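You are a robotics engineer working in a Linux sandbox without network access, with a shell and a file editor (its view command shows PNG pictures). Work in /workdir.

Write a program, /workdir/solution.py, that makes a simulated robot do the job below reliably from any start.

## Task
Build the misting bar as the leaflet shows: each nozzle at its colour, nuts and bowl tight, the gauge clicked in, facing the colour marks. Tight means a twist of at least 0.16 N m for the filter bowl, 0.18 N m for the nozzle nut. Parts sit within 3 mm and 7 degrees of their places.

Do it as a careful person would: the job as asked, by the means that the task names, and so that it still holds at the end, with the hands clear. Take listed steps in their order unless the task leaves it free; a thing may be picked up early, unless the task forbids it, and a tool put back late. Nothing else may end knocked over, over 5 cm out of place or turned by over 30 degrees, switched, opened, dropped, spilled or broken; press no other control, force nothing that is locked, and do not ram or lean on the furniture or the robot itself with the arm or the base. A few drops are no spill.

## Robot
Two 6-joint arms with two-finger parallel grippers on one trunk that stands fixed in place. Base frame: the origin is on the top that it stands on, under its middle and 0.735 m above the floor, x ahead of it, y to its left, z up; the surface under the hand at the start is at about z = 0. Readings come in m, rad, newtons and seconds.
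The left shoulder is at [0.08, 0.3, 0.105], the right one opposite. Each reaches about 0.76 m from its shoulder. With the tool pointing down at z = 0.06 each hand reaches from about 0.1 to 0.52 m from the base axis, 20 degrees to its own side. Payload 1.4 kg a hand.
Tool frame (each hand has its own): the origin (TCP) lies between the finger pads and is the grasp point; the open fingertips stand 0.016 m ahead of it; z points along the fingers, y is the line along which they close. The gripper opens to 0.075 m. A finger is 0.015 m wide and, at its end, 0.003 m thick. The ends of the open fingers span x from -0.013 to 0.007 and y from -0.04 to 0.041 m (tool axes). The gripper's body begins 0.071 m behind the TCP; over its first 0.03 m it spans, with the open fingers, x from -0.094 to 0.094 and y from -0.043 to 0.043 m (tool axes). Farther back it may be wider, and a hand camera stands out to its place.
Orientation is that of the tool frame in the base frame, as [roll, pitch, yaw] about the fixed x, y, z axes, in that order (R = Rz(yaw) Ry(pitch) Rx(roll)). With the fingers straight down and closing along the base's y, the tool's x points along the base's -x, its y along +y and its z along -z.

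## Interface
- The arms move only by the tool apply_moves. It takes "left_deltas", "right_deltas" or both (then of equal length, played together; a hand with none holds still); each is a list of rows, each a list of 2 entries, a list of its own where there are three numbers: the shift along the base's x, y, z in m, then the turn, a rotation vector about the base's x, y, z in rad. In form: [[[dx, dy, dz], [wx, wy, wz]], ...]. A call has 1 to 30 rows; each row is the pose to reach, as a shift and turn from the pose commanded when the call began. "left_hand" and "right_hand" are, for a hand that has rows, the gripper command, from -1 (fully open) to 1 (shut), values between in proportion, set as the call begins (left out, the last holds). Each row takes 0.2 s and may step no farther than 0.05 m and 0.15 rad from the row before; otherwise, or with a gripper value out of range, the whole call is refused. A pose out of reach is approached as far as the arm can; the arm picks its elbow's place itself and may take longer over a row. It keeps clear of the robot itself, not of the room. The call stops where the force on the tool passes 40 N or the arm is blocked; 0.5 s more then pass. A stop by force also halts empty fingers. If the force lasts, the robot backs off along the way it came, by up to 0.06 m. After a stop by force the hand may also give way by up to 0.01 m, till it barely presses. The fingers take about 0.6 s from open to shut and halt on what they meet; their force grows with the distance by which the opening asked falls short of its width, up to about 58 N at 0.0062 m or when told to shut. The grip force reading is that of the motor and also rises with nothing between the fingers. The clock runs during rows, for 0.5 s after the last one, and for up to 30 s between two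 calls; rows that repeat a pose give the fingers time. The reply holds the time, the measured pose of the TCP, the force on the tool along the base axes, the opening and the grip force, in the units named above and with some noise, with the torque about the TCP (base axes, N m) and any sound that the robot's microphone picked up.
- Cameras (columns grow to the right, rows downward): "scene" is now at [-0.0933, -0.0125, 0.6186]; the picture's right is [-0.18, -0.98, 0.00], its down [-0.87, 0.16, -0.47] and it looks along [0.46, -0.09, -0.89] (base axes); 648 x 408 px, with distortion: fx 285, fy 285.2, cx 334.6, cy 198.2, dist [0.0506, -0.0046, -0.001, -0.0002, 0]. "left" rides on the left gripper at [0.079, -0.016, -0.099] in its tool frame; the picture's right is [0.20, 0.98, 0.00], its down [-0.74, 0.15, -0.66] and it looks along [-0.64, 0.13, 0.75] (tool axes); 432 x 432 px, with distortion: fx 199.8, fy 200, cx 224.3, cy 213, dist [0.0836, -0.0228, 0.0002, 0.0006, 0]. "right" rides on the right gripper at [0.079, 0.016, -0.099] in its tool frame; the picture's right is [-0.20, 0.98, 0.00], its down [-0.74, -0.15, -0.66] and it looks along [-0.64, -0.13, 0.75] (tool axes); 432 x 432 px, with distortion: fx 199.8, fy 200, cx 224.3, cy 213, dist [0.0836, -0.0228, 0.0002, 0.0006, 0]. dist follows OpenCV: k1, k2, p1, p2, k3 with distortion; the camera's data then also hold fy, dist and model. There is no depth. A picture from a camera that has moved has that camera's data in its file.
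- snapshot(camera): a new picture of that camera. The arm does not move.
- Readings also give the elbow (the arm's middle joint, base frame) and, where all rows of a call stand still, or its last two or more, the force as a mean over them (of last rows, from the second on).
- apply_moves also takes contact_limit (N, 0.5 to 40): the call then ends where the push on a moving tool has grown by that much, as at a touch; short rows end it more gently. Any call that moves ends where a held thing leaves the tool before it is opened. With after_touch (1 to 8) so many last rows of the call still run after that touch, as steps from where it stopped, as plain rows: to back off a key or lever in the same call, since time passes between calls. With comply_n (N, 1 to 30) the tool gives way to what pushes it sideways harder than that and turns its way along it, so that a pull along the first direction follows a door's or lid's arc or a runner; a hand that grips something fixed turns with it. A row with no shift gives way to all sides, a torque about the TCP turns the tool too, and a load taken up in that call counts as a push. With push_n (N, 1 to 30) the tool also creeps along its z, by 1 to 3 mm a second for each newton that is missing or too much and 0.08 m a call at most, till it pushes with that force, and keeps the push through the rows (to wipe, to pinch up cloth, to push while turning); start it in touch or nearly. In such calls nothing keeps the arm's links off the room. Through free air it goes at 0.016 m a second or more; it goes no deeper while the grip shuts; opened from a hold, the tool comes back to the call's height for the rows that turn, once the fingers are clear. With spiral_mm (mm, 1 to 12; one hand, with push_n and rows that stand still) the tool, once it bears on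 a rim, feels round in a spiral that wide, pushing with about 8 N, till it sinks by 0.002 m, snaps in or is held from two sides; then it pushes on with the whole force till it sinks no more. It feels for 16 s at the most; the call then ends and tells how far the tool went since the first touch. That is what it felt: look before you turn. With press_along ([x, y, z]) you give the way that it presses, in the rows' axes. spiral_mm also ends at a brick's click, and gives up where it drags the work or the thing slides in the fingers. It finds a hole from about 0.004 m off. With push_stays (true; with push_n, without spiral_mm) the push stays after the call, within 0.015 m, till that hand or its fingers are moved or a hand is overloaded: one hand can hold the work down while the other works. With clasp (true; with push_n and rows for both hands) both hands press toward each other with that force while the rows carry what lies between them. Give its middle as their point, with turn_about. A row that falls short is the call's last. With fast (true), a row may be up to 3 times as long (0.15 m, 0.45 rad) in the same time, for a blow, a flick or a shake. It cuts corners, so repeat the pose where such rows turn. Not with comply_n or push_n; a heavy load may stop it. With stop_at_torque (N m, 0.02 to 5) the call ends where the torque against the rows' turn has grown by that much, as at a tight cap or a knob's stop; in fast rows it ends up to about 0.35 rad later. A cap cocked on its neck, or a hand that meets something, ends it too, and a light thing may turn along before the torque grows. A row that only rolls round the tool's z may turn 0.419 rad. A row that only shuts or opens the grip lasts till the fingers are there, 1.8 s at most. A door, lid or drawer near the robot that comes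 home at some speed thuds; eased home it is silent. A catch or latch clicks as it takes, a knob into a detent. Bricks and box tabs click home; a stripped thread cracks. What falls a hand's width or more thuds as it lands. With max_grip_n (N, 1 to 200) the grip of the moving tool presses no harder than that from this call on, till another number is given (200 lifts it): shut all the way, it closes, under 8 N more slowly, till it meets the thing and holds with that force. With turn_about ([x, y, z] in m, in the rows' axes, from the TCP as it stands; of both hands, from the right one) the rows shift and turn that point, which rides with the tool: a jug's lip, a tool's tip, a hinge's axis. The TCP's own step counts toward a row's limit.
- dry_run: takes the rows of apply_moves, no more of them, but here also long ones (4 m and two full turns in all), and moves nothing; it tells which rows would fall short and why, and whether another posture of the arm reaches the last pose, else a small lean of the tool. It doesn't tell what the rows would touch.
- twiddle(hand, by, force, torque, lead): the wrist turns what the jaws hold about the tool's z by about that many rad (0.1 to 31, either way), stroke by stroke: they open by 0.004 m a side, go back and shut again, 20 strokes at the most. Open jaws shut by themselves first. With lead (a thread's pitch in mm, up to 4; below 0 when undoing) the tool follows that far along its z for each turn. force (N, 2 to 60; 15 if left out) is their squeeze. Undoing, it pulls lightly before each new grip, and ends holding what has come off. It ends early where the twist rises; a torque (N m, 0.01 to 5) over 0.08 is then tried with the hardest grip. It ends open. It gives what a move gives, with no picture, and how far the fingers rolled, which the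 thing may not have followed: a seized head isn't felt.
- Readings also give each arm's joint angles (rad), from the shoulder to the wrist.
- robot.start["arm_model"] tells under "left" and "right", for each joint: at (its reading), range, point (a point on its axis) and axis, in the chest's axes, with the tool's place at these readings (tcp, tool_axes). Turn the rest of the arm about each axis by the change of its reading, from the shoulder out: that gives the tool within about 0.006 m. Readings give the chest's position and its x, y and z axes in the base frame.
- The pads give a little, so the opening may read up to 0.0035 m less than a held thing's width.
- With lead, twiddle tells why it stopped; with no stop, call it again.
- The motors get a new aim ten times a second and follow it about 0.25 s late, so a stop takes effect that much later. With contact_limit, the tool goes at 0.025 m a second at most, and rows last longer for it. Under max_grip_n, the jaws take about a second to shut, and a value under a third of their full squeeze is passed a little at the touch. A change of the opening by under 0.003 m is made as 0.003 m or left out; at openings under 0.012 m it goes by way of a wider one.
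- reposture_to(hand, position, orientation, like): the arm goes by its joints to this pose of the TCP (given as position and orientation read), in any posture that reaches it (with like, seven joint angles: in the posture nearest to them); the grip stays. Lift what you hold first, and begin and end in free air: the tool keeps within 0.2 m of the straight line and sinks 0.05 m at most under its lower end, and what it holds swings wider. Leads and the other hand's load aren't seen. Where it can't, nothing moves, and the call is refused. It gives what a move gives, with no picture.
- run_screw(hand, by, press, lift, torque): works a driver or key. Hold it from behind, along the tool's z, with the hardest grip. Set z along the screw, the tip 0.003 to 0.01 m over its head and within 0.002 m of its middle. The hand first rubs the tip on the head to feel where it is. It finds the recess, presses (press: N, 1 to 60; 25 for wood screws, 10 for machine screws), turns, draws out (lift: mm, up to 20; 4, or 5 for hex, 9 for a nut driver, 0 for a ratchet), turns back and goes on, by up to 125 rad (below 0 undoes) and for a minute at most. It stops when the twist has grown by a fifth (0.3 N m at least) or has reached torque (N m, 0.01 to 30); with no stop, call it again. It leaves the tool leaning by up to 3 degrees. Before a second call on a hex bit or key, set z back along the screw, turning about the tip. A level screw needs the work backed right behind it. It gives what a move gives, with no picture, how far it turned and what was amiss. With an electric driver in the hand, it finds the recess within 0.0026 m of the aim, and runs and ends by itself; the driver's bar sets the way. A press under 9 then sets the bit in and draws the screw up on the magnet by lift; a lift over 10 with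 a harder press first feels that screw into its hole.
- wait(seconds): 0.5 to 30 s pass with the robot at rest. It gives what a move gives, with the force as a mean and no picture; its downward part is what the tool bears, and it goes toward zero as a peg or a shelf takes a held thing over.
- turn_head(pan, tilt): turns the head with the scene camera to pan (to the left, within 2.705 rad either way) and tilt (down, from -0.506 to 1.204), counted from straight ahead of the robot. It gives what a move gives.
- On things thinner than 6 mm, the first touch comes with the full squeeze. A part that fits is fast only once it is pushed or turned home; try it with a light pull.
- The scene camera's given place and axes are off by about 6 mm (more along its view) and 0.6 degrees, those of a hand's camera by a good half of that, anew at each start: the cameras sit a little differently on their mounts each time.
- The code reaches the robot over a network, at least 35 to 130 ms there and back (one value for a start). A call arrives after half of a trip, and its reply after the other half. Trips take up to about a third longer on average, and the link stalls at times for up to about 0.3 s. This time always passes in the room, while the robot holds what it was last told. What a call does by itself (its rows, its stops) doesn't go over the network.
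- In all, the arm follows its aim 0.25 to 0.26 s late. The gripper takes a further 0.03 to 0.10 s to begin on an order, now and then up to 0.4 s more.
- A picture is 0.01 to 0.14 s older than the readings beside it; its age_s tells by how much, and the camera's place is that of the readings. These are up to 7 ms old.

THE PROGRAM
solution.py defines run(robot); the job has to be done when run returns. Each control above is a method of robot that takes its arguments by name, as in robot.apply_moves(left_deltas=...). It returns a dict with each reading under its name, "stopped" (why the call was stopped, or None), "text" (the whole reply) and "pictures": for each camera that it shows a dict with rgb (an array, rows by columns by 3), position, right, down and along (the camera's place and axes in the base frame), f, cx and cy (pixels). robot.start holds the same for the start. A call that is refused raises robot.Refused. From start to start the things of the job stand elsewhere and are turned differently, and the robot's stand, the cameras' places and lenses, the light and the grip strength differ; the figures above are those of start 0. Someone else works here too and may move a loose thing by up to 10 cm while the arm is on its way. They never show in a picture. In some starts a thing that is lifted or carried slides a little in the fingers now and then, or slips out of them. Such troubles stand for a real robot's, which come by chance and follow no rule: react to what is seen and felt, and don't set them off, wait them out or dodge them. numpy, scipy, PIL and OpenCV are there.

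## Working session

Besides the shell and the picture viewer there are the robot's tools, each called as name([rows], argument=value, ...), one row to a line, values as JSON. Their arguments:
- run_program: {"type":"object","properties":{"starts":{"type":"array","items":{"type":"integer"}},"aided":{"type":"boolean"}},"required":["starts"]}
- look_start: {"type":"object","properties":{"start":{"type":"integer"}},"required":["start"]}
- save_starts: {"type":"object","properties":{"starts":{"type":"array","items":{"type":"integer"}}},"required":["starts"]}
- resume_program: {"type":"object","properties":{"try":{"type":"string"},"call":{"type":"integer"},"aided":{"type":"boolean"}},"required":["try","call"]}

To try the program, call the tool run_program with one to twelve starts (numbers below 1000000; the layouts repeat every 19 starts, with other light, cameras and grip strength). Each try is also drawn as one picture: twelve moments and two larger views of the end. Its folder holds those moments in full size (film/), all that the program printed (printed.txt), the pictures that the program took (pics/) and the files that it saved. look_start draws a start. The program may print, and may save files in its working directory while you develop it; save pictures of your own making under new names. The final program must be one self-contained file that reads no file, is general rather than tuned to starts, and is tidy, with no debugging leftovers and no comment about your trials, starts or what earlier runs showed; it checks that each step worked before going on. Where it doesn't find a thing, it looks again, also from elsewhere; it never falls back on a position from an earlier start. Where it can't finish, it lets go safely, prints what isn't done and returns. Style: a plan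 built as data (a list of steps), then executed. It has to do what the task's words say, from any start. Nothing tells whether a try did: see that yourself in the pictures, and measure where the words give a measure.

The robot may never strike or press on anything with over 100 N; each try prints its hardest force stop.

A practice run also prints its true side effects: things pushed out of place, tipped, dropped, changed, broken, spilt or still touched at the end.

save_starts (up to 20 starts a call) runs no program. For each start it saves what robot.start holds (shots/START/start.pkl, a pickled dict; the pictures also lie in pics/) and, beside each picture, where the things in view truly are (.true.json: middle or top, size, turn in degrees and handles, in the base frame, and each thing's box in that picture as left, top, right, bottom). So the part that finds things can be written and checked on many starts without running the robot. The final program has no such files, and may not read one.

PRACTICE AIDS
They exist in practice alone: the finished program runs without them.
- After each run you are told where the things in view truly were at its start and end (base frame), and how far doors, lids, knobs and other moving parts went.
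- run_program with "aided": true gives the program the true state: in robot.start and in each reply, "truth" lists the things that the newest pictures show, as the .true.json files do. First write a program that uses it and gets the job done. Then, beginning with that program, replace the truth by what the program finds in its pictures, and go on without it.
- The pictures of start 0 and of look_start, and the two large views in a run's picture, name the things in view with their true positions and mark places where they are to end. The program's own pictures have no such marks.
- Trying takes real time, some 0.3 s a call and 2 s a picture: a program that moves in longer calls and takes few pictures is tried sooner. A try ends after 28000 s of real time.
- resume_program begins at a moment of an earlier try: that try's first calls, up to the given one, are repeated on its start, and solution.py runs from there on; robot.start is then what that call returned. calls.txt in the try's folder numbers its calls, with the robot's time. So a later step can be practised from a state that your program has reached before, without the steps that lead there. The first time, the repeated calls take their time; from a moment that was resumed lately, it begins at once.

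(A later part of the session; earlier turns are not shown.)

```bash
cd /workdir; cat src/m3_models.py src/m7_plan.py
```

```text
from m2_vision import *  # dev

# ---------------------------------------------------------------- the kit and the robot as solids (mm)

MARKS = ("red", "yellow", "green", "blue")
PORT_Y = (0, -56, -112, -168)
PORT_TOP, GAUGE_Y, GAUGE_TOP, FILTER_Y = 79, 60.1, 74.5, 128.1
NOZZLE_RACK = [(-130.3, -387 + 50 * i, 21.6, 6.7) for i in range(4)]  # x, y, z and width of each hole's mouth
STRAINER_RACK = [(-130.3, 213.3 + 50 * i, 29.7, 12.3) for i in range(4)]
GAUGE_BLOCK = [(89.3, 258, 26.2, 9.3)]
TABLE_X, TABLE_Y = (-445, 355), (-655, 525)


def bar_model(marks=MARKS):
    """The bar. Its origin is on the table under the nozzle port next to the gauge; the marks lie toward -x."""
    pieces = box((-50.6, 39.2), (-201.7, 178), (9, 19.4), "plate")
    pieces += lathe([(-201.3, -184, 29.5, 29.5, "pipe"), (-184, 158.1, 25.1, 25.1, "pipe"),
                     (158.1, 164.2, 23.8, 23.8, "orange"), (164.2, 186, 17.5, 13.3, "orange")], (0, 0, 43), Y)
    for y, colour in zip(PORT_Y, marks):
        pieces += box((-47.3, -23.4), (y - 21, y + 21), (19.4, 19.5), colour)
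        pieces += lathe([(29.2, 60.8, 30.3, 30, "pipe"), (60.8, PORT_TOP, 18.9, 18.9, "pipe"),
                         (PORT_TOP, PORT_TOP + 0.05, 12.1, 12.1, "bore")], (0, y, 0))
    pieces += lathe([(45, 59.3, 21.9, 21.9, "pipe"), (59.3, GAUGE_TOP, 17.7, 17.7, "blue"),
                     (GAUGE_TOP, GAUGE_TOP + 0.05, 8.4, 8.4, "pit")], (0, GAUGE_Y, 0))
    pieces += lathe([(21.3, 65.7, 44.1, 49, "black"), (65.7, 67, 44.7, 46.2, "seal"),
                     (67, PORT_TOP, 34.6, 34.6, "black"), (PORT_TOP, PORT_TOP + 0.05, 24.5, 24.5, "pit")],
                    (0, FILTER_Y, 0))
    for y in (88, -28, -140):
        pieces += box((-16.5, 16.5), (y - 4.4, y + 4.4), (19.4, 48), "black")
    return Model(pieces)


def board_model():
    """The work board with its racks and the gauge's block, in the frame of a bar that lies in its middle."""
    pieces = box((-185.3, 142.6), (-441.2, 417.2), (0, 9), "wood")
    for holes in (NOZZLE_RACK, STRAINER_RACK, GAUGE_BLOCK):
        (x, first, top, _), last = holes[0], holes[-1][1]
        pieces += box((x - 12, x + 12), (first - 16, last + 16), (9, top), "rack")
        for _, y, _, bore in holes:
            pieces += lathe([(top, top + 0.05, bore, bore, "hole")], (x, y, 0))
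    return Model(pieces)


def surroundings_model():
    """The leaflet on its stand and the end of the table where other things are kept, in the board's frame."""
    outline = ((160, 0), (160, 14), (250, 272), (362, 272), (362, 0))
    return Model(hull([(x, y, z) for y in (-227, 203) for x, z in outline], "unknown")
                 + box((-200, 130), (TABLE_Y[0], -480), (0, 60), "unknown"))


def backdrop_model():
    """The walls at two edges of the table and the floor beyond the other two, in the board's frame."""
    (near, far), (right, left), wide = TABLE_X, TABLE_Y, (-2000, 2000)
    return Model(box((far, 2000), wide, (-9, 900), "unknown") + box(wide, (left, 2000), (-9, 900), "unknown")
                 + box((-2000, near), wide, (-9, 1), "unknown") + box(wide, (-2000, right), (-9, 1), "unknown"))


def stand_model():
    """The robot's column and the feet of its arms."""
    pieces = lathe([(0, 30, 125, 125, "unknown"), (30, 500, 70, 70, "unknown")], (-15, 0, 0))
    for y in (-300, 300):
        pieces += box((18, 102), (y - 106, y + 106), (0, 12), "unknown")
        pieces += lathe([(0, 75, 84, 84, "unknown")], (60, y, 0))
    return Model(pieces)


FINGER_SECTIONS = [[(x, y, 16) for x in (-4.4, 6.4) for y in (0, 2.6)],
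                   [(x, y, -10.7) for x in (-31, 6.7) for y in (0.3, 7.2)],
                   [(x, y, -36) for x in (-56, 6.8) for y in (3, 17.5)],
                   [(x, y, -68) for x in (-88, 10) for y in (3, 32)]]


def hand_model(width):
    """The gripper at this opening. Only the ends of the fingers are true enough to be fitted to pictures."""
    pieces = box((-96, 6), (-62, 62), (-150, -64), "unknown")
    for side in (-1, 1):
        for near, far, material in zip(FINGER_SECTIONS, FINGER_SECTIONS[1:], ("finger", "finger", "unknown")):
            pieces += hull([(x, side * (width / MM / 2 + y), z) for x, y, z in near + far], material)
    return Model(pieces)


def limb_model(hand, q, with_hand):
    """An arm as rough rods."""
    tool, links = chain(hand, q)
    ends = links[:4] + [tool([-0.044, 0, -0.09])]
    rods = [(a, b, 105) for a, b in zip(ends, ends[1:])][:4 if with_hand else 2]
    if with_hand:
        rods += [(tool([-0.04, 0, -0.11]), tool([-0.03, 0, -0.03]), 170),
                 (tool([-0.02, 0, -0.04]), tool([-0.005, 0, 0.0]), 120),
                 (tool([0, 0, -0.12]), tool([0.085, 0, -0.1]), 65)]
    return Model([piece for a, b, d in rods
                  for piece in lathe([(-25, norm(b - a) / MM + 25, d, d, "unknown")], a / MM, unit(b - a))])


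@dataclass(eq=False)
class Kind:
    """A kind of part. Its frame stands on the middle of its foot, with z up as it goes on the bar.

    shade: the materials by which it is spotted. rests: the ways it can lie, as tips about y in degrees.
    holds: (width, level, how far the fingertips may pass that level), for fingers that close along its y.
    parkings: (tip, by how much it may lean when let go) for putting it down. squeeze: the grip force for it.
    sockets: the holes on the board that it can stand in. stem: length and width of what goes into them.
    turning: width, level of the fingertips, and the grip forces for running it down its thread and for tightening."""
    name: str
    model: Model
    shade: tuple
    rests: tuple
    holds: tuple
    parkings: tuple
    squeeze: float
    sockets: tuple = ()
    stem: tuple = (0, 0)
    turning: tuple = None
    round: bool = True


def nozzle_kind(colour):
    shape = [(0, 3.7, 4.8, 4.8), (3.7, 6.7, 17.8, 17.8), (6.7, 25.2, 11.7, 11.7), (25.2, 30.8, 11.7, 7)]
    return Kind(colour + " nozzle", Model(lathe([row + (colour,) for row in shape])), (colour,), (0, 30, 99),
                ((11.7, 18, (7, 4)), (11.7, 21.5, (5,))), ((99, 20),), 20, tuple(NOZZLE_RACK + STRAINER_RACK), (3.7, 4.8))


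PALE, DARK = ("white", "mesh"), ("black",)
NOZZLES = {colour: nozzle_kind(colour) for colour in MARKS}
STRAINER = Kind("strainer", Model(lathe([(0, 3, 5.5, 10.3, "gauze"), (3, 16.2, 10.3, 10.3, "gauze"),
                                         (16.2, 20.9, 18, 18, "white"), (20.9, 20.95, 6.6, 6.6, "bore")])),
                PALE, (0, 39, 76, 180), ((17.8, 18.6, (5.5, 3.5, 1.8)),), ((76, 20),), 22,
                tuple(STRAINER_RACK), (16.2, 10.3))
NUT = Kind("nut", Model(lathe([(0.45, 0.5, 20, 20, "pit"), (0.5, 17.2, 29, 29, "black"),
                               (17.2, 20.3, 29, 26.6, "black"), (20.3, 20.35, 12.8, 12.8, "pit")])),
           DARK, (0, 28, 90, 180), ((28.5, 11, (7, 4)),), ((0, 25), (90, 10)), 20, turning=(28.5, 5, 28, 40))
SCREEN = Kind("screen", Model(lathe([(0, 0.5, 22.4, 22.4, "mesh"), (0.5, 5, 22.9, 22.9, "band"),
                                     (5, 24.2, 22.4, 22.4, "mesh"), (24.2, 28.8, 22.9, 22.9, "band"),
                                     (28.8, 48, 22.4, 22.4, "mesh"), (48, 52.5, 22.9, 22.9, "band"),
                                     (52.5, 53, 22.4, 22.4, "mesh")])),
              PALE, (0, 90), ((22.6, 42, (12, 6)),), ((0, 10), (90, 20)), 15)
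BOWL = Kind("bowl", Model(lathe([(-0.05, 0, 36.8, 36.8, "pit"), (0, 16, 48.5, 48.5, "black"),
                                 (16, 57, 42.5, 42.5, "glass"), (57, 60, 42.5, 37, "glass")])),
            DARK, (0, 93, 180), ((48.5, 9, (6,)), (42, 34, (12,))), ((0, 20), (93, 20)), 20, turning=(42, 32, 22, 30))
DIAL = Model(lathe([(-10.35, -10.3, 38, 38, "dial"), (-10.3, 10.3, 42, 42, "case")], (0, 0, 44), X))
GAUGE = Kind("gauge", Model(lathe([(0, 12, 7.7, 7.7, "brass"), (12, 24, 13.6, 13.6, "brass")]) + DIAL.pieces),
             DARK, (0, -90, 90), ((42, 44, (10, 6)),), ((-90, 20),), 30, tuple(GAUGE_BLOCK + STRAINER_RACK), (12, 7.7),
             round=False)
from m6_arm import *  # dev

# ---------------------------------------------------------------- planning: clearances, routes, grasps

UNDERSIDE = unit(np.array([way for way in itertools.product((-1, 0, 1), (-1, 0, 1), (-1, 0)) if any(way)], float))


@functools.lru_cache(None)
def hand_points(width, fine=False):
    """Points all over the hand at an opening in mm, and the clearance that each must keep."""
    sections = np.array([(s[0][2], s[0][0], s[3][0], s[0][1], s[3][1]) for s in FINGER_SECTIONS[::-1]], float)
    points = []
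    for z in range(16, -69, -2) if fine else (16, 9, 1, -10, -23, -36, -52, -68):
        back, front, inner, outer = (np.interp(z, sections[:, 0], column) for column in sections.T[1:])
        points += [(x, side * (width / 2 + y), z) for side in (-1, 1) for y in (inner, outer)
                   for x in np.linspace(back, front, int((front - back) / (2 if fine else 7 - z / 10)) + 2)]
    points += itertools.product(np.linspace(-96, 8, 6), np.linspace(-45, 45, 5), [-70])
    points += itertools.product((-96, -44, 8), (-45, 0, 45), (-100, -135, -170))
    points += itertools.product((40, 70, 96), (-36, 0, 36), (-76, -100, -130))
    points = np.array(points) * MM
    return points, (np.interp(points[:, 2], [-0.06, 0.016], [6, 0.3]) + np.interp(points[:, 0], [-0.09, -0.03], [6, 0])) * MM


def balls(hand, q):
    """The arm as balls, from the shoulder to the fingertips: centres and radii."""
    tool, (root, elbow, forearm, wrist, motor) = chain(hand, q)
    centres = [root, (2 * root + elbow) / 3, (root + 2 * elbow) / 3, elbow, (elbow + forearm) / 2, forearm, wrist, motor,
               tool([-0.044, 0, -0.1]), tool([0.079, 0, -0.099]), tool([-0.02, 0, -0.04]), tool.p]
    return np.stack(centres, -2), np.array([50, 45, 45, 55, 50, 50, 45, 40, 60, 30, 50, 30]) * MM


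def self_room(hand, q):
    """Distance of the hand's corners from its own upper arm, the column and the feet of the arms."""
    def from_rod(a, b):
        a, way = np.atleast_2d(a)[:, None], np.atleast_2d(b - a)[:, None]
        share = np.clip(((corners - a) * way).sum(-1) / (way**2).sum(-1), 0, 1)
        return norm(corners - a - share[..., None] * way, axis=-1)

    tool, (root, elbow, *_) = chain(hand, q)
    half = np.array([(-5, 34, -6), (-35, 22, -44), (-78, 50, -63), (-6, 48, -64), (-46, 20, -126)])
    corners = tool(np.r_[half, half * [1, -1, 1], [(81, -17 * SIDE[hand], -118), (42, -19 * SIDE[hand], -95)]] * MM)
    beyond = abs(np.stack([corners[..., 0] - 0.06, abs(corners[..., 1]) - 0.3, corners[..., 2]], -1)) - [0.053, 0.122, 0.079]
    return np.min([from_rod(root, elbow) - 0.065, from_rod(0.018 * X, np.array([-0.198, 0, 0.5])) - 0.064,
                   norm(np.maximum(beyond, 0), axis=-1) + np.minimum(beyond.max(-1), 0)], (0, 2))


@dataclass
class Grasps:
    """The ways to hold a kind of part: tool poses in its frame, with width, tilt from its axis, style and cost."""
    tool: Pose
    width: np.ndarray
    tilt: np.ndarray
    style: np.ndarray
    cost: np.ndarray


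@functools.lru_cache(None)
def grasps_of(kind):
    rows, style = [], 0
    for width, level, overs in kind.holds:
        pads = hand_points(round(width), True)[0]
        for spin, over in itertools.product((0,) if kind.round else (0, 180), overs):
            style += 1
            for tilt in np.arange(-175, 181, 5) * DEG:
                R = about(Z, spin * DEG) @ about(Y, -tilt) @ DOWN
                tool = Pose(level * MM * Z + R @ np.array([-1, 0, over - 16]) * MM, R)
                if kind.model.distance(np.r_[tool(pads), tool(pads) - 3 * MM * Z]).min() > -0.8 * MM:
                    rows.append((tool.p, R, width * MM, tilt, style, 0.5 * (1 - over / overs[0])))
    p, R, *rest = map(np.array, zip(*rows))
    return Grasps(Pose(p, R), *rest)


@dataclass(eq=False)
class Hole:
    """Where a part's foot goes in: the mouth in the frame of a body, how far below the mouth the part is let go,
    the heights above the mouth at which the foot is lined up, how far off the middle it may be, and the part
    that has to be there already."""
    body: Body
    mouth: np.ndarray
    depth: float
    hovers: tuple = (0.004,)
    play: float = 0.0008
    under: Part = None


@dataclass(eq=False)
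class Station:
    """A pose in which a part is taken or put.

    lift: the straight way up from it. slack: how far the part may lean when let go there.
    tilt: how far the tool may lean from the part's axis. gap: how much wider than the part the fingers open."""
    pose: Pose
    lift: float = 0.02
    slack: float = 0.0
    tilt: float = np.pi
    cost: float = 0.0
    gap: float = 0.013
    hole: Hole = None

    @property
    def filling(self):
        """Whether the part goes into a close hole here, which the camera should then see from the side."""
        return self.hole is not None and self.hole.play < 0.0015

    @property
    def rise(self):
        """How much farther the shoulder swings the hand up after the lift."""
        return max(self.hole.hovers[0] + 0.01, 0.03) if self.hole else 0.04 - self.lift


class Planner:
    """Finds clear routes, grasps, and places to put a part down for a better grasp."""

    TRANSIT = 0.075
    EFFORT = np.array([1.5, 1.5, 1.2, 0.8, 0.8, 0.6])

    def __init__(self, arms):
        self.arms = arms
        self.lookouts = {arm: self.postures(arm.hand) for arm in arms}

    @staticmethod
    def postures(hand, count=5000):
        """A stock of postures with the hand above everything on the bench."""
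        swing, reach, height, tilt, lean, roll = np.random.default_rng(0).uniform(
            (-1.5, 0.1, 0.11, -0.3, -0.4, -1.9), (1.6, 0.56, 0.24, 0.9, 0.4, 1.9), (count, 6)).T
        facing = about(Z, SIDE[hand] * swing)
        place = shoulder(hand) * [1, 1, 0] + facing[:, :, 0] * reach[:, None] + np.outer(height, Z)
        q = inverse(hand, Pose(place, facing @ about(Y, -tilt) @ about(X, lean) @ about(Z, roll) @ DOWN))
        return q[joint_room(q) > 0.12]

    @staticmethod
    def hand_room(arm, q, width, terrain, load=None):
        """Clearance to spare over the bench in each of these postures, with the points of a load in the tool's frame."""
        points, margins = hand_points(round(width / MM))
        if load is not None:
            points, margins = np.r_[points, load], np.r_[margins, np.zeros(len(load))]
        centres, radii = balls(arm.hand, arm.rig.true(q))
        shell = centres[:, 4:8, None] + arm.rig.base + (radii[4:8, None, None] + 0.003) * UNDERSIDE
        return np.minimum((terrain.clearance(arm.rig.tool(q)(points)) - margins).min(-1), terrain.clearance(shell).min((1, 2)))

    def body_room(self, arm, q, terrain, others=False, leeway=0.0):
        """Clearance to spare from the walls and the robot itself in each of these postures.

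        others: whether the other arm counts where it is now, rather than out of the way."""
        centres, radii = balls(arm.hand, q)
        spare = [((point - arm.rig.base - centres[:, 1:]) @ normal - radii[1:]).min(1) - 0.02 for point, normal in terrain.walls]
        apart = self.apart(arm, q, arm.other.q if others else HOMES[0])
        return np.min(spare + [self_room(arm.hand, q) - 0.008 * (1 - leeway), apart - 0.04 + 0.008 * leeway], 0)

    def room(self, arm, q, width, terrain, load=None, others=False):
        return np.minimum(self.hand_room(arm, q, width, terrain, load), self.body_room(arm, q, terrain, others))

    @staticmethod
    def apart(arm, q, other_q):
        """Distance of one arm in each of these postures from the other arm in one posture."""
        centres, radii = balls(arm.hand, q)
        return (norm(centres[:, :, None] - balls(arm.other.hand, other_q)[0], axis=-1) - radii[:, None] - radii).min((1, 2))

    def route(self, arm, goal, width, terrain, load=None):
        """Joint waypoints that take the arm clear of everything to the goal, or None."""
        ends = np.array([arm.links, goal])
        if self.body_room(arm, ends[1:], terrain, True, 1.0)[0] < -0.006:
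            return None
        tools, spare = arm.rig.tool(ends), self.room(arm, ends, width, terrain, load, True)
        tips = np.vstack([hand_points(round(width / MM))[0][::3]] + [load] * (load is not None))
        lowest = tools(tips)[..., 2].min(1)

        def clear(q, want):
            poses = arm.rig.tool(q)
            away = poses.p[:, None] - tools.p
            floor = np.minimum((lowest - 0.01 + np.maximum(norm(away[..., :2], axis=-1) - 0.025, 0)).min(1), self.TRANSIT)
            need = np.minimum((spare - 2 * MM + 0.1 * norm(away, axis=-1)).min(1), want)
            return (poses(tips)[..., 2].min(1) >= floor) & (self.room(arm, q, width, terrain, load, True) >= need)

        def passable(a, b, want):
            path = subdivided(arm.hand, np.array([a, b]), 0.012, 0.08)
            return clear(path[::4], want).all() and clear(path, want).all()

        lifts = [ends - SHOULDER * angle for angle in (0.07, 0.15, 0.26, 0.42)]
        lifts += [arm.rig.joints(tools.shifted(rise * Z)) for rise in (0.02, 0.045, 0.08, 0.13)]
        stock = self.lookouts[arm]
        detours = stock[np.argsort(norm((stock[:, None] - ends) * self.EFFORT, axis=-1).sum(1))[:400:6]]
        for want, extra in itertools.product((0.016, 0.007), ([], [detours, HOMES])):
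            nodes = np.vstack(lifts + extra)
            nodes = nodes[joint_room(nodes) >= min(joint_room(ends).min(), 0.02)]
            nodes = np.vstack([ends, nodes[clear(nodes, want)] if len(nodes) else nodes])
            costs, checked = norm((nodes[:, None] - nodes) * self.EFFORT, axis=-1) + 0.05, set()
            for _ in range(400):
                before = dijkstra(costs, indices=1, return_predecessors=True)[1]
                if before[0] < 0:
                    break
                way = [0]
                while way[-1] != 1:
                    way.append(before[way[-1]])
                for leg in sorted(set(zip(way, way[1:])) - checked, key=min):
                    checked.add(leg)
                    if not passable(*nodes[list(leg)], want):
                        costs[leg] = costs[leg[::-1]] = 0
                        break
                else:
                    return nodes[way[1:]]
        return None

    def rate(self, arm, tools, width, station, terrain, leeway=0.0):
        """Cost of using each of these tool poses at the station; infinite where the arm cannot.

        leeway, from 0 to 1, eats into the safety margins."""
        cost = np.full(len(tools.p), np.inf)
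        i = np.flatnonzero((tools.axis[:, 2] < 0.1 * leeway - 0.35) & (abs(tools.R[:, 2, 1]) < 0.65))
        if not len(i):
            return cost
        q, lifted = arm.rig.joints(tools[i]), arm.rig.joints(tools[i].shifted(station.lift * Z))
        reach = np.minimum(joint_room(q), joint_room(lifted) + 0.04)
        i, q, lifted, reach = (values[reach > 0.09 - 0.05 * leeway] for values in (i, q, lifted, reach))
        raised = lifted - np.outer(station.rise / norm((tools.p[i] - shoulder(arm.hand))[:, :2], axis=1), SHOULDER)
        for each in np.unique(width[i]):
            k = width[i] == each
            spare = np.min([self.hand_room(arm, q[k], each + station.gap, terrain) + 0.003 * leeway]
                           + [self.body_room(arm, at[k], terrain, False, leeway) for at in (q, lifted, raised)], 0)
            lean, sight = angle_between(tools.axis[i[k]], -Z), tools.R[i[k], 2] @ unit(arm.rig.mount.p)
            cost[i[k]] = (np.where(spare > 0, 0.8 * np.exp(-np.maximum(spare, 0) / 0.002), np.inf)
                          + 1.5 * np.exp(-reach[k] / 0.15) + 0.8 * lean**2 + 3 * tools.R[i[k], 2, 1] ** 2
                          + 0.05 * q[k, 5] ** 2 + 0.5 * (q[k, 4] - np.pi / 2) ** 2 + 3 * np.minimum(q[k, 1] + 0.1, 0) ** 2
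                          + 4 * np.minimum(sight - 0.5, 0) ** 2 + 8 * np.maximum(sight - 0.92, 0) * station.filling)
        return cost

    @staticmethod
    def spins(kind, pose, count=24):
        """The poses that are the same to this kind of part, beginning with the one whose y is level."""
        if not kind.round:
            return Pose(pose.p[None], pose.R[None])
        level = turn_onto(Z, pose.axis) @ about(Z, np.arctan2(pose.axis[1], pose.axis[0]))
        return Pose(np.tile(pose.p, (count, 1)), level @ about(Z, np.arange(count) * 2 * np.pi / count))

    def options(self, arm, kind, station, terrain, leeway):
        """For each grasp of the kind, its least cost at the station and the tool pose that has it."""
        grasps, spins = grasps_of(kind), self.spins(kind, station.pose, 72 if leeway else 24)
        tools = spins[:, None] @ grasps.tool
        usable = np.broadcast_to(abs(grasps.tilt) <= station.tilt + 1e-6, tools.p.shape[:2])
        cost, widths = np.full(usable.shape, np.inf), np.broadcast_to(grasps.width, usable.shape)
        cost[usable] = self.rate(arm, tools[usable], widths[usable], station, terrain, leeway)
        return cost.min(0), tools[cost.argmin(0), np.arange(cost.shape[1])]

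    def first_leg(self, kind, source, goal, tiers, options, shunned):
        """The arm, grasp, tool pose and station of the first carry on the best way from source to goal, or None.

        tiers: groups of stations on the way, each tried only if those before offer no good way.
        options: gives each arm's options at a station. shunned: (arm, tool pose) of grasps that have failed."""
        grasps = grasps_of(kind)
        leaning = abs((grasps.tilt[:, None] - grasps.tilt + np.pi) % (2 * np.pi) - np.pi)
        leaning[grasps.style[:, None] != grasps.style] = np.inf
        stations, takes, puts, leg = [], [], [], None
        for good, tier in zip((3.5, 7.0, np.inf), itertools.chain([[source, goal]], tiers)):
            for station in tier:
                found = options(station)
                penalty = np.where(leaning <= station.slack + 1e-6, 2.5 * np.minimum(leaning, 1), np.inf)
                stations.append(station)
                takes.append(np.array([cost + grasps.cost for cost, _ in found]))
                puts.append(np.array([(cost + penalty).min(1) + station.cost for cost, _ in found]))
                if station is source:
                    tools = [tool for _, tool in found]
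                    for arm, tool in shunned:
                        a = self.arms.index(arm)
                        takes[0][a] += 1.5 * (norm(tools[a].minus(tool)[:, 3:], axis=1) < 12 * DEG)
            legs = np.array([[(take + put).min() for put in puts] for take in takes])
            rest = np.where(np.arange(len(stations)) == 1, 0, np.inf)
            for _ in range(3):
                rest[2:] = (legs + rest).min(1)[2:]
            best = (legs[0] + rest).argmin()
            total = legs[0, best] + rest[best]
            if total < np.inf:
                a, g = np.unravel_index((takes[0] + puts[best]).argmin(), takes[0].shape)
                leg = self.arms[a], g, tools[a][g], stations[best]
                S.total = total  # dev
            if total < good:
                break
        return leg

    def way(self, part, goal, tiers, terrain, shunned):
        """The first carry for a part, with the width to which the fingers open; or None.

        Where no square grasp fits, the fingers come askew and turn the part as they close."""
        kind = part.kind
        centre = part.pose(kind.holds[0][1] * MM * Z)
        options = functools.lru_cache(None)(
            lambda station, leeway: [self.options(arm, kind, station, terrain, leeway) for arm in self.arms])
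        for leeway, skew in ((0, 0), (0.5, 0), (1, 0), (1, 25), (1, -25), (1, 45), (1, -45)):
            source = Station(part.pose.turned(about(Z, skew * DEG), centre), gap=0.013 + 0.0003 * abs(skew) * kind.round)
            leg = self.first_leg(kind, source, goal, tiers, lambda s: options(s, leeway * (s in (source, goal))), shunned)
            if leg:
                arm, grasp, tool, station = leg
                width = grasps_of(kind).width[grasp]
                S.grasp = grasp, leeway, skew  # dev
                return arm, tool, width, min(width + source.gap, arm.OPEN), station
        return None

    def put_pose(self, arm, station, terrain):
        """The best tool pose for putting the held part at the station, or None."""
        kind, in_hand = arm.part.kind, arm.in_hand
        leans = np.arange(-station.slack, station.slack + 1e-6, 5 * DEG)
        tools = self.spins(kind, station.pose)[:, None] @ Pose(np.zeros((len(leans), 3)), about(in_hand.R[1], leans)) @ in_hand.inv
        tools = Pose(tools.p.reshape(-1, 3), tools.R.reshape(-1, 3, 3))
        if not station.hole:
            parts = tools @ in_hand
            tools = tools.shifted((station.pose(kind.model.centre) - parts(kind.model.centre)) * [1, 1, 0])
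            points = (tools @ in_hand)(kind.model.points)
            tools = tools.shifted(Z * (terrain.under(points) - points[..., 2]).max(1)[:, None])
        for leeway in (0.0, 0.5, 1.0):
            cost = self.rate(arm, tools, np.full(len(tools.p), arm.width), station, terrain, leeway)
            cost += 2.5 * np.tile(abs(leans), len(cost) // len(leans)) + 0.15 * norm(tools.minus(arm.tool)[:, 3:], axis=1)
            if cost.min() < np.inf:
                return tools[cost.argmin()]
        return None

    def stroke(self, kind, foot, terrain):
        """The arm and tool poses of the best clockwise stroke for screwing a part down, or None."""
        (width, level, *_), best = kind.turning, (0, None)
        for arm, tilt in itertools.product(self.arms, (0, 5, 10, 15, 20)):
            outward = foot - shoulder(arm.hand)
            yaws = np.arctan2(outward[1], outward[0]) + np.arange(100, -101, -5) * DEG
            R = about(Y, -tilt * DEG) @ DOWN
            tools = Pose(foot, about(Z, yaws)) @ Pose((level + 6) * MM * Z + R @ np.array([-1, 0, -10]) * MM, R)
            q = arm.rig.joints(tools)
            free = joint_room(q) > 0.12
            if free.any():
                raised = q[free] - SHOULDER * 0.04 / norm(outward[:2])
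                free[free] = np.minimum(self.room(arm, q[free], (width + 14) * MM, terrain) - 0.004,
                                        self.body_room(arm, raised, terrain)) > 0
                run = max(np.split(np.arange(len(q)), np.flatnonzero(~free)), key=len)
                run = run[free[run]]
                if len(run) > 8 and 5 * len(run) - 3 * tilt + 100 > best[0]:
                    best = 5 * len(run) - 3 * tilt + 100, (arm, tools[run])
        return best[1]
```

```bash
cd /workdir; cat src/ma_hands.py src/mb_job.py
```

```text
from m9_scout import *  # dev

# ---------------------------------------------------------------- taking and putting parts

PAD = np.array([0.001, 0, 0.01])


def moved_with(kind, tool, before, after):
    """The tool pose that holds a part at the pose after as this one holds it at the pose before."""
    centre = before.inv(tool(PAD))[2] * Z
    turn = turn_onto(before.axis, after.axis) if kind.round else after.R @ before.R.T
    return tool.turned(turn, before(centre)).shifted(after(centre) - before(centre))


class Handler(Scout):
    """Picks parts up, checks how they sit in the fingers, and puts them down or into holes."""

    @staticmethod
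    def above(arm, tool, lift, rise):
        """Joint angles of the tool lifted straight up as far as it goes, and swung up to the whole rise."""
        path = arm.line(tool, tool.shifted(lift * Z))
        if not len(path):
            raise Setback(f"the {arm.hand} arm cannot reach that far")
        return np.vstack([arm.rig.swung(path[-1], PAD, tool(PAD)[2] + rise), path[::-1]])

    def withdraw(self, arm, rise):
        """Takes the hand straight up, as far as the arm has room."""
        tool, terrain = arm.tool, self.bench.terrain()
        now, swung = self.planner.body_room(arm, np.array([arm.links, arm.rig.swung(arm.links, PAD, tool(PAD)[2] + rise)]), terrain)
        least = min(now, 0) - 0.006
        if tool.p[2] > 0.07 and swung > least:
            arm.swing(PAD, tool(PAD)[2] + rise, 0.008)
        else:
            way = self.above(arm, tool, min(rise, 0.025), rise)[::-1]
            arm.follow(way[np.cumprod(self.planner.body_room(arm, way, terrain) > least) > 0], 0.2)

    def approach(self, arm, part, tool, opening):
        """Brings the hand over the part and its pose up to date. Returns the tool pose that takes it as planned,
        or None if it has moved too far for that."""
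        bench, before, middle, perch = self.bench, part.pose, part.middle, part.perch
        self.travel(arm, self.above(arm, tool, 0.02, 0.035)[0], opening)
        view, world = bench.look(arm), bench.world(part)
        bench.calibrate(arm, [view], sigmas=(0.002,) * 3 + (0.008,) * 3)
        if bench.finder.follow_up(part, view, world) < 1.2:
            shot(view, [part], f"doubt {part.sure:.2f}", part.middle)  # dev
            again = bench.finder.identify([part.kind], middle, [view], world, 0.02)
            if again and again.sure > part.sure:
                part.pose, part.sure, part.perch = again.pose, again.sure, None
        shot(view, [part], f"recheck {part.sure:.2f}", part.middle)  # dev
        compare(f"recheck {part.sure:.2f}", part)  # dev
        if part.sure < 0.7:
            part.pose, part.perch = before, perch
            fit = bench.finder.refine(part, [view], world)
            if presence(part, fit, [view], world) < 0.45 or norm(part.middle - middle) > 0.005:
                bench.parts.remove(part)
        bench.audit(view)
        if part not in bench.parts:
            raise Setback(f"the {part.kind.name} is not where it was", middle)
        turn = angle_between(part.pose.axis, before.axis) if part.kind.round else norm(part.pose.minus(before)[3:])
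        tool = moved_with(part.kind, tool, before, part.pose)
        if norm(part.middle - middle) < 0.014 and turn < 14 * DEG and joint_room(arm.rig.joints(tool)) > 0.02:
            return tool
        log("!!! has moved")  # dev
        return None

    def pick(self, arm, part, tool, width, opening):
        """Takes the part with the tool at this pose, as corrected by a last look, and lifts it."""
        bench, kind, before = self.bench, part.kind, part.pose
        way = self.above(arm, tool, 0.02, 0.03)
        if min(self.planner.hand_room(arm, way, opening, bench.terrain(part)).min(),
               self.planner.body_room(arm, way, bench.terrain(part), leeway=1.0).min()) < -0.005:
            raise Setback(f"there is no room for the fingers at the {kind.name}")
        arm.follow(way[:max(len(way) - 2, 1)], 0.2)
        view = bench.look(arm)
        fit = bench.finder.refine(part, [view], bench.world(part), ((4, 3), (2, 2)))
        shot(view, [part], f"last {fit.quality:.2f} {fit.count}", part.middle)  # dev
        compare(f"last {fit.quality:.2f}", part)  # dev
        if fit.quality < 0.4:
            part.pose = before
        tool = moved_with(kind, tool, before, part.pose)
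        arm.trim(PAD, tool(PAD), 0.0011, 2)
        left = arm.sink(PAD, tool(PAD)[2])
        log("pick at", mm(arm.tool(PAD) - tool(PAD)), (rotvec(arm.tool.R @ tool.R.T) / DEG).round(1))  # dev
        held = arm.tool.inv @ part.pose
        if left < 0.0045:
            arm.grip(0, 4, max_grip_n=kind.squeeze)
        log("gripped", arm.width, width)  # dev
        if not -0.004 < arm.width - width < 0.003:
            arm.grip(opening)
            self.withdraw(arm, 0.03)
            raise Setback(f"the fingers missed the {kind.name}", part.middle)
        centre, spindle = held(held.inv(PAD)[2] * Z), held.R[:, 2 if kind.round else 0]
        held = held.turned(turn_onto(spindle, unit(spindle * [1, 0, 1])), centre).shifted(-Y * centre[1])
        arm.part, arm.in_hand, arm.as_gripped, arm.holding, arm.clearest = part, held, held, arm.width, 0.85
        bench.parts.remove(part)
        part.seat = part.perch = None
        self.withdraw(arm, 0.03)
        if not self.measure_hold(arm, bench.look(arm), True):
            print(f"the {kind.name} is hard to see between the fingers")

    def measure_hold(self, arm, view, fresh=False):
        """Measures how the part sits between the fingers. Returns whether the picture showed it.

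        Unless it is fresh from the grip, a part that has moved has most likely slid along its own axis."""
        part, tool, world, before = arm.part, arm.tool, self.bench.world(), arm.in_hand
        upward = unit(before.axis * [1, 0, 1])
        sideways = np.cross(Y, upward)
        axes = tool.R @ np.array([sideways, Y, upward]).T
        shifts = (0.0018, 0.0004, 0.0013) if fresh else (0.0008, 0.0004, 0.0025)
        turns = ({STRAINER: 0.06, GAUGE: 0.08, BOWL: 0.03}.get(part.kind, 0.015), 0.06, 0.02)

        def fitted(start, anchor, reaches=(4, 3, 2, 2), gap=1.5):
            body = Body(part.model, tool @ start, shadowed=True)
            prior = prior_about(tool(PAD), body.pose.p, shifts + turns, axes)
            fit = fit_body(body, [view], world, prior, reaches, tool @ anchor, gap)
            return fit.quality * min(fit.count / 40, 1), tool.inv @ body.pose

        def moved(pose):
            return norm(pose(part.model.points) - before(part.model.points), axis=1).mean()

        def worth(found):
            return found[0] - 10 * moved(found[1])

        quality, held = fitted(before, arm.as_gripped)
        if quality < arm.clearest - 0.1 or moved(held) > 0.002:
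            log("   doubt hold %.2f" % quality, mm(moved(held)))  # dev
            slides = [*itertools.product((0, -5, 5), repeat=2), (-10, 0), (0, -9), (0, 9)]
            starts = [before.turned(about(Y, tip * DEG), PAD).shifted((up * upward + side * sideways) * MM)
                      for tip in (0, -11, 11) for up, side in slides]
            starts += [before.turned(about(sideways, 3 * skew * turns[0]), PAD) for skew in (-1, 1)]
            rough = sorted((fitted(start, start, (5, 2), 2.5) for start in starts), key=worth)[-3:]
            other, slid = max((fitted(start, start) for _, start in rough), key=worth)
            if other > max(quality + 0.12, 0.5):
                quality, held, arm.as_gripped = other, slid, slid
            arm.clearest = np.clip(quality + 0.03, 0.6, arm.clearest)
        if quality > 0.35:
            arm.in_hand = held
            arm.as_gripped = held if fresh else arm.as_gripped
        part.pose = tool @ arm.in_hand
        change, S.q = held.minus(before), quality  # dev
        shot(view, [Body(part.model, part.pose, shadowed=True)], f"held {quality:.2f}", part.middle, 0.04)  # dev
        compare(f"held {quality:.2f} {mm(change[:3])} {(change[3:] / DEG).round(1)}", part)  # dev
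        return quality > 0.35

    def let_go(self, arm, part, pose, rise=0.03):
        """Opens the fingers, notes that the part is now at this pose, and takes the hand up."""
        arm.part, part.pose = None, pose
        self.bench.parts.append(part)
        arm.grip(min(arm.width + 0.013, arm.OPEN))
        self.withdraw(arm, rise)

    def put_pose(self, arm, station):
        tool = self.planner.put_pose(arm, station, self.bench.terrain())
        if tool is None:
            raise Setback(f"the {arm.part.kind.name} cannot be put there as it is held")
        return tool

    def put_down(self, arm, station):
        """Sets the held part on the board."""
        bench, part = self.bench, arm.part
        self.travel(arm, self.above(arm, self.put_pose(arm, station), 0.015, 0.025)[0])
        view = bench.look(arm)
        self.measure_hold(arm, view)
        tool = self.put_pose(arm, station)
        way = self.above(arm, tool, 0.015, 0.02)
        self.travel(arm, way[0])
        arm.follow(way[:-1], 0.15)
        points = arm.in_hand(part.model.points)
        lowest = points[tool(points)[:, 2].argmin()]
        left = arm.sink(lowest, tool(lowest)[2] - 0.005, 1.0, 0.004)
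        log("put down", mm(left - 0.005), "tip %.0f" % (angle_between((arm.tool @ arm.in_hand).axis, Z) / DEG))  # dev
        shift = (arm.tool @ arm.in_hand)(part.model.centre) - station.pose(part.model.centre)
        self.let_go(arm, part, station.pose.shifted(shift * [1, 1, 0]))

    def sight_hole(self, arm, hole):
        """Measures the held part and the hole in one picture. Returns the picture and the mouth's place."""
        view = self.bench.look(arm)
        self.measure_hold(arm, view)
        seen = self.bench.sight(hole.body, view, [arm.part])
        if hole.body is self.bench.bar and (seen is None or norm(seen.pose(hole.mouth) - hole.body.pose(hole.mouth)) > 0.006):
            raise Setback("the bar has moved", bar_moved=True)
        seen = seen or hole.body
        shot(view, [arm.part, seen], "hover", seen.pose(hole.mouth), 0.03, 256)  # dev
        return view, seen.pose(hole.mouth)

    def line_up(self, arm, hole, height, offset, tolerance):
        """Hovers with the foot at this height over the hole, where a swing takes it in. Returns the mouth's place."""
        mouth = hole.body.pose(hole.mouth)
        for look in range(3):
            above = arm.tool(arm.in_hand.p)[2] - mouth[2] - height
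            if abs(above) > 0.0015:
                arm.swing(arm.in_hand.p, mouth[2] + height)
                arm.rest()
            mouth = self.sight_hole(arm, hole)[1]
            miss = arm.miss(arm.in_hand.p, mouth + offset)
            log("  line up", mm(miss), mm(arm.tool(arm.in_hand.p)[2] - mouth[2]), "tip %.1f" % (arm.part.tip / DEG))  # dev
            if norm(miss) < tolerance * (1 + look / 3) or look == 2:
                break
            arm.trim(arm.in_hand.p, mouth + offset, 0.7 * tolerance)
        return mouth

    def bring_over(self, arm, station):
        """Carries the held part over a hole, so that it comes to stand as planned when it swings down to the mouth."""
        bench, hole = self.bench, station.hole
        for _ in range(3):
            mouth = hole.body.pose(hole.mouth)
            tool = self.put_pose(arm, station)
            meant, landing = tool @ arm.in_hand, arm.line(tool, tool.shifted(hole.depth * Z))[-1]
            self.travel(arm, arm.rig.swung(landing, arm.in_hand.p, mouth[2] + hole.hovers[0] + 0.01))
            view, mouth = self.sight_hole(arm, hole)
            if hole.under and bench.gone(hole.under, view, 0.4):
                raise Setback(f"the {hole.under.kind.name} has left its place", mouth)
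            landed = arm.rig.tool(arm.rig.swung(arm.links, arm.in_hand.p, mouth[2])) @ arm.in_hand
            turn = angle_between(landed.axis, meant.axis) if arm.part.kind.round else norm(landed.minus(meant)[3:])
            log("  over", mm(landed.p - mouth), "turn %.1f" % (turn / DEG), "lean %.0f" % (angle_between(meant.axis, Z) / DEG), "tool %.0f" % (angle_between(tool.axis, -Z) / DEG))  # dev
            if turn < 3 * DEG + station.slack / 3 and norm(landed.p - mouth) < 0.007:
                return

    def feed(self, arm, station, mouth, needed):
        """Lowers the held part's foot into a hole, feeling for it if it meets the rim. Returns whether it is in."""
        foot, reach, caught = arm.in_hand.p, max(station.hole.depth + 0.001, needed + 0.0015), False
        for _ in range(3):
            sunk = reach - arm.sink(foot, mouth[2] - reach, 2.0, 0.0045)
            log("  sunk", mm(sunk), mm(arm.tool(foot) - mouth), "bearing %.1f" % arm.bearing, caught)  # dev
            if sunk > needed - 0.0035 * caught:
                return True
            caught = S.scrub(arm, foot) if station.filling else False  # dev
            if not caught:  # dev
                break  # dev
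            continue  # dev
            caught = station.filling and arm.scrub(foot, 0.0028)
            if not caught:
                break
        return False

    def enter(self, arm, station, needed):
        """Feeds the held part's foot into a hole, at least this deep."""
        hole = station.hole
        self.bring_over(arm, station)
        for height in hole.hovers[:-1]:
            self.line_up(arm, hole, height, np.zeros(3), 0.0015)
        for tap in range(5):
            offset = about(Z, 2.1 * tap) @ X * 0.002 * (tap > 1)
            mouth = self.line_up(arm, hole, hole.hovers[-1], offset, 0.8 * hole.play)
            log("  tap", tap)  # dev
            if self.feed(arm, station, mouth, needed):
                self.sight_hole(arm, hole)  # dev
                return
            view, mouth = self.sight_hole(arm, hole)
            foot = arm.tool(arm.in_hand.p)
            along = (foot - view.pose.p) * (mouth[2] - foot[2]) / (foot - view.pose.p)[2]
            log("  touch", mm(foot - mouth), mm(along))  # dev
            if norm(along) < 0.005 and len(hole.hovers) == 1 and station.filling:
                arm.in_hand = arm.as_gripped = arm.in_hand.shifted(along @ arm.tool.R)
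        self.withdraw(arm, hole.hovers[0] + 0.01)
        raise Setback(f"the {arm.part.kind.name} does not go in")

    def set_aside(self, arm, station):
        """Leaves the held part at a station on its way."""
        if station.hole:
            self.enter(arm, station, 0.6 * station.hole.depth - 0.009 * np.sin(station.slack))
            self.let_go(arm, arm.part, station.pose)
        else:
            self.put_down(arm, station)

    def fetch(self, part, goal, shunned):
        """Returns the arm that holds the part fit for the goal, after putting it down and taking it anew if need be."""
        for _ in range(8):
            way = self.planner.way(part, goal, self.bench.waystations(part), self.bench.terrain(part), shunned)
            if way is None:
                self.bench.parts.remove(part)
< truncated lines 272-344 >
...tools), pace, (-2.5 * Z, PAD), stop_at_torque=limit)
        rolled, twist = abs(arm.q[5] - roll), np.inf if stopped else arm.moment[2]
        log("  stroke", squeeze, arm.width, "turned %.0f" % (rolled / DEG), mm(arm.tool(PAD) - tools[-1](PAD)), arm.force, arm.moment, twist)  # dev
        arm.grip(width + 0.014)
        if not held:
            self.withdraw(arm, 0.04)
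            raise Setback(f"the fingers lost the {part.kind.name}", part.middle)
        return rolled, twist

    def screw(self, part, torque, most):
        """Runs a part down its thread with a light grip, then tightens it slowly with a firm one until the twist
        is this torque above that of free turning. Returns the arm and how far it turned, or None after the most."""
        bench, (width, _, light, firm) = self.bench, part.kind.turning
        stroke = self.planner.stroke(part.kind, bench.bar.pose(part.seat.p) - 0.003 * Z, bench.terrain(part))
        if stroke is None:
            raise Setback(f"there is no room to turn the {part.kind.name}")
        arm, tools = stroke
        log("stroke", arm.hand, 5 * len(tools.p), "tilt %.0f" % (angle_between(tools.axis[0], -Z) / DEG))  # dev
        tools = self.come_over(arm, part, tools, width * MM + 0.014)
        rolls, middle = arm.rig.joints(tools)[:, 5], len(tools.p) // 2
        arm.follow(arm.rig.joints(tools[:1]), 0.2)
        turned, idle, drift, seated, tight = 0.0, 0.18, np.zeros(3), False, False
        for count in range(40):
            first, now = (middle - 3) * seated, abs(rolls - arm.q[5]).argmin()
            way = tools[np.linspace(now, first, abs(now - first) + 1).astype(int)]
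            if count and seated:
                arm.follow(arm.rig.joints(way), 0.7)
            elif count:
                arm.follow(arm.rig.joints(way.shifted(-np.linspace(0 * drift, drift, len(way.p)))))
                drift = np.clip(drift + 0.8 * (arm.tool(PAD) - tools[0](PAD)) * (now > middle), -0.006, 0.006)
            if seated:
                rolled, twist = self.twist(arm, part, tools[first:first + 7], firm, 0.2, idle + torque + 0.1)
            else:
                rolled, twist = self.twist(arm, part, tools, light, 1.0, torque)
            turned, idle = turned + rolled, np.clip(twist, 0.08, idle)
            tight, seated = seated and twist > idle + torque, twist > idle + torque / 2
            if tight or turned > most and not seated:
                break
        self.withdraw(arm, 0.04)
        return arm, turned if tight else None

    def bear_down(self, arm, point, forces):
        """Presses a point of the tool straight down, harder and harder, until there is a click."""
        arm.clicked = False
        top = arm.tool(point)  # dev
        try:
            for force in itertools.takewhile(lambda _: not arm.clicked, forces):
                arm.send(np.tile(arm.q + arm.strain(arm.q, -force * Z, point), (2, 1)))
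                log("  push", force, mm(arm.tool(point) - top), arm.force, arm.clicked)  # dev
        except Setback as setback:
            print(setback)
        arm.rest()
        return arm.clicked

    def push_in(self, arm, pose):
        """Turns the held part in its socket to face like this pose and pushes it in. Returns whether it clicked."""
        tool, foot = arm.tool, arm.in_hand.p
        turn = pose.minus(tool @ arm.in_hand)[5]
        log("  facing %.1f" % (turn / DEG))  # dev
        if abs(turn) > 1.5 * DEG:
            arm.follow(arm.line(tool, tool.turned(about(Z, turn), tool(foot))), 0.15)
        arm.grip(0, 2, max_grip_n=55)
        return self.bear_down(arm, foot, np.arange(8, 29, 4))

    def press(self, part):
        """Presses on the gauge's rim with both fingertips until it clicks in."""
        bench, opening, tips = self.bench, 0.022, np.array([0.001, 0, 0.016])
        R = np.array([about(Z, spin * DEG) @ about(Y, tilt * DEG) @ DOWN for spin in (0, 180) for tilt in range(-30, 31, 5)])
        tools = bench.bar.pose @ part.seat @ Pose(0.062 * Z - R @ tips, R)
        costs = np.array([self.planner.rate(arm, tools, np.full(len(R), opening), Station(None, 0.0, gap=0.0),
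                                            bench.terrain(part)) for arm in self.arms])
        if costs.min() == np.inf:
            raise Setback("the gauge's top is out of reach")
        a, best = np.unravel_index(costs.argmin(), costs.shape)
        arm = self.arms[a]
        rim = self.come_over(arm, part, tools[[best]], opening)[0](tips)
        arm.swing(tips, rim[2] + 0.008)
        arm.trim(tips, rim, 0.0012)
        left = arm.sink(tips, rim[2] - 0.006)
        log("  on rim", mm(arm.tool(tips) - rim))  # dev
        clicked = left > 0.002 and self.bear_down(arm, tips, np.arange(12, 37, 4))
        self.withdraw(arm, 0.035)
        if not clicked:
            raise Setback("the gauge does not click in", part.middle)
from ma_hands import *  # dev
import traceback  # dev

# ---------------------------------------------------------------- the plan and its execution

@dataclass(eq=False)
class Step:
    """One part to be fitted. Heights are those of its foot over the table, in mm.

    y: its port along the bar. mouth: where it enters. release: where it is let go. rest: where it then stays.
    home: where it is when fastened. torque: the twist with which it is screwed down; without, it is clicked in.
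    hovers: the heights over the mouth at which it is lined up. tilt: how far the tool may lean from its axis.
    under: the step whose part lies beneath it. The other fields tell how the work on it has gone."""
    name: str
    kind: Kind
    y: float
    mouth: float
    release: float
    rest: float
    home: float = None
    torque: float = 0.0
    hovers: tuple = (4,)
    tilt: float = 50
    under: "Step" = None
    part: Part = None
    turned: float = 0.0
    setbacks: int = 0
    reached: bool = False
    troubled: bool = False

    @property
    def leeway(self):
        """How much higher or lower than expected the part may rest."""
        return 0.008 if self.home else 0.0025

    def seat(self, height):
        return Pose(np.array([0, self.y, height]) * MM)

    def station(self, bench):
        under = self.under and self.under.part
        centre = under.seat.p if under and under.kind is STRAINER else self.seat(0).p
        hole = Hole(bench.bar, np.r_[centre[:2], self.mouth * MM], (self.mouth - self.release) * MM,
                    tuple(height * MM for height in self.hovers), under=under)
        return Station(bench.bar.pose @ Pose(hole.mouth - hole.depth * Z), hole.depth, tilt=self.tilt * DEG, gap=0.011, hole=hole)


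def make_plan(marks):
    """The leaflet's steps in their order. marks: the colours of the marks from the filter's end on."""
    screen = Step("screen in the filter head", SCREEN, FILTER_Y, PORT_TOP, 69, 68.5)
    bowl = Step("bowl screwed over the screen", BOWL, FILTER_Y, PORT_TOP, 76, 76.5, 69.5, 0.26, (47, 6), 20, screen)
    strainers = [Step(f"strainer in the {colour} port", STRAINER, y, PORT_TOP, 68, 62.8) for colour, y in zip(marks, PORT_Y)]
    nozzles = [Step(f"{colour} nozzle on its strainer", NOZZLES[colour], step.y, 83.6, 79.8, 79.8, tilt=35, under=step)
               for colour, step in zip(marks, strainers)]
    nuts = [Step(f"nut screwed over the {colour} nozzle", NUT, step.y, PORT_TOP, 75.5, 75.5, 68.7, 0.26, (35, 13), 25, step)
            for colour, step in zip(marks, nozzles)]
    gauge = Step("gauge clicked in, facing the marks", GAUGE, GAUGE_Y, GAUGE_TOP, 65, 63, 62.5, tilt=35)
    return [screen, bowl, *strainers, *nozzles, *nuts, gauge]


class Job(Handler):
    """Carries the steps out, and tries each again from what the cameras show when it fails."""

    ATTEMPTS, THREAD = 10, 1200 * DEG

    def __init__(self, robot):
        super().__init__(robot)
        self.plan, self.setback, self.last_seen, self.shunned = [], None, None, []

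    def seated(self, step):
        return step.part in self.bench.parts and step.part.seat is not None

    def done(self, step):
        return self.seated(step) and (step.part.fast or not step.home)

    def loose_part(self, step):
        """The loose part of the step's kind that lies best, looked for anew if none is known."""
        for search in (False, True):
            if search:
                self.search_again(step.kind, self.last_seen)
            parts = [part for part in self.bench.parts if part.kind is step.kind and not part.seat]
            if parts:
                goal = self.bench.bar.pose(step.seat(step.rest).p)
                return min(parts, key=lambda part: norm(part.middle - goal) + 0.1 * part.tip)
        raise Setback(f"the {step.kind.name} is nowhere to be seen")

    def approve(self, arm, step, height, leeway, trust=0.25):
        """Sees that the step's part sits at this height, give or take the leeway. Returns whether it is there at all.

        trust: how little the pictures need to bear it out."""
        bench, part, wanted = self.bench, step.part, step.seat(height)
        quality, right = self.inspect(arm, part, wanted, leeway)
        if quality < trust:
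            bench.parts.remove(part)
        elif quality > 0.42 and not right:
            part.seat, part.perch = None, part.pose
        else:
            part.seat = wanted.shifted(np.clip((bench.bar.pose.inv @ part.pose).p - wanted.p, -0.0006, 0.0006) * [1, 1, 0])
        bench.move_bar(bench.bar.pose)
        if part.perch:
            raise Setback(f"the {step.kind.name} does not sit right", part.middle)
        return quality >= trust

    def confirm(self, arm, step, height, leeway):
        if not self.approve(arm, step, height, leeway):
            raise Setback(f"the {step.kind.name} is not in its place", step.part.middle)

    def adopt(self, step):
        """Looks whether a part that went missing during this step has come to rest at its seat."""
        step.part = Part(step.kind.model, self.bench.bar.pose @ step.seat(step.rest), kind=step.kind)
        self.bench.parts.append(step.part)
        try:
            return self.approve(None, step, step.rest, step.leeway, 0.45)
        finally:
            if not (step.part.seat or step.part.perch) and step.part in self.bench.parts:
                self.bench.parts.remove(step.part)

    def fit(self, step):
        """Brings a part to its seat."""
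        if step.reached and step.kind in self.bench.missing() and self.adopt(step):
            return
        bench, goal, part = self.bench, step.station(self.bench), self.loose_part(step)
        arm = self.fetch(part, goal, self.shunned)
        step.reached = True
        self.enter(arm, goal, np.clip(goal.hole.depth - 0.0007, 0.0032, 0.005))
        clicked = step.kind is GAUGE and self.push_in(arm, goal.pose)
        step.part, step.turned, part.seat, part.fast = part, 0.0, step.seat(step.rest), clicked
        self.let_go(arm, part, bench.bar.pose @ part.seat, 0.035)
        if clicked:
            self.settle(step)
        else:
            self.confirm(arm, step, step.rest, step.leeway)

    def fasten(self, step):
        """Screws or presses a part home."""
        if step.troubled:
            self.confirm(None, step, (step.rest + step.home) / 2, step.leeway + 0.003)
        if step.torque:
            arm, turned = self.screw(step.part, step.torque, 1.5 * self.THREAD)
            if turned is None:
                raise Setback(f"the {step.kind.name} does not come tight", step.part.middle)
            step.turned += turned
            if step.turned < self.THREAD / 2:
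                self.confirm(arm, step, step.home, 0.005)
        else:
            self.press(step.part)
        self.settle(step)

    def settle(self, step):
        """Notes that the step's part is home."""
        step.part.fast, step.part.seat = True, step.seat(step.home)
        self.bench.move_bar(self.bench.bar.pose)

    def put_away(self, arm):
        """Sets down what the hand holds, at the first free place where it can."""
        standing, lying = self.bench.waystations(arm.part)
        stations = [Station(each.pose, slack=slack) for slack in (10 * DEG, 45 * DEG, 90 * DEG)
                    for each in standing + lying if not each.hole]
        station = next((each for each in stations if self.planner.put_pose(arm, each, self.bench.terrain())), None)
        if station is None:
            raise Setback(f"there is no place to put the {arm.part.kind.name}")
        self.put_down(arm, station)

    def recover(self, setback):
        """Frees the hands and finds the bar again if it is in doubt."""
        self.last_seen = setback.place
        for arm in self.arms:
            if arm.shut and not arm.part:
                arm.grip(min(arm.width + 0.014, arm.OPEN))
            if self.planner.hand_room(arm, arm.links[None], arm.width, self.bench.terrain(), self.load(arm))[0] < 0.004:
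                self.withdraw(arm, 0.035)
        if setback.bar_moved:
            self.follow_bar()
        for arm in self.arms:
            if arm.part:
                self.put_away(arm)

    def attempt(self, name, action):
        """Recovers from the last setback, if any, and does the action. Returns whether that went well."""
        try:
            if self.setback and self.plan:
                self.recover(self.setback)
            self.setback = None
            checkpoint(self, name)  # dev
            action()
        except Exception as error:
            self.setback = error if isinstance(error, Setback) else Setback(str(error))
            log("!!!", error if isinstance(error, Setback) else traceback.format_exc())  # dev
            print(f"{name}: {error}")
        return self.setback is None

    def prepare(self):
        """Looks the bench over and makes the plan."""
        if any(self.attempt("survey", self.survey) for _ in range(3)):
            self.plan = make_plan(self.bench.marks)

    def work(self):
        """Goes on with the first step that is not done, until all are or one keeps failing."""
        while (step := next((step for step in self.plan if not self.done(step)), None)) and step.setbacks < self.ATTEMPTS:
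            step.troubled = not self.attempt(step.name, lambda: (self.fasten if self.seated(step) else self.fit)(step))
            step.setbacks += step.troubled
            if not step.troubled:
                self.shunned.clear()

    def finish(self):
        """Sets down whatever is still held, raises the hands clear and tells what is not done."""
        for arm in self.arms if self.bench.bar else ():
            any(self.attempt("clearing the hands", lambda: self.retire(arm)) for _ in range(3))
        undone = [step.name for step in self.plan if not self.done(step)] if self.plan else ["any of the steps"]
        print("Not done: " + "; ".join(undone) if undone else "The misting bar is built.")


def run(robot):
    cv2.setNumThreads(1)
    job = Job(robot)
    job.prepare()
    job.work()
    job.finish()
```

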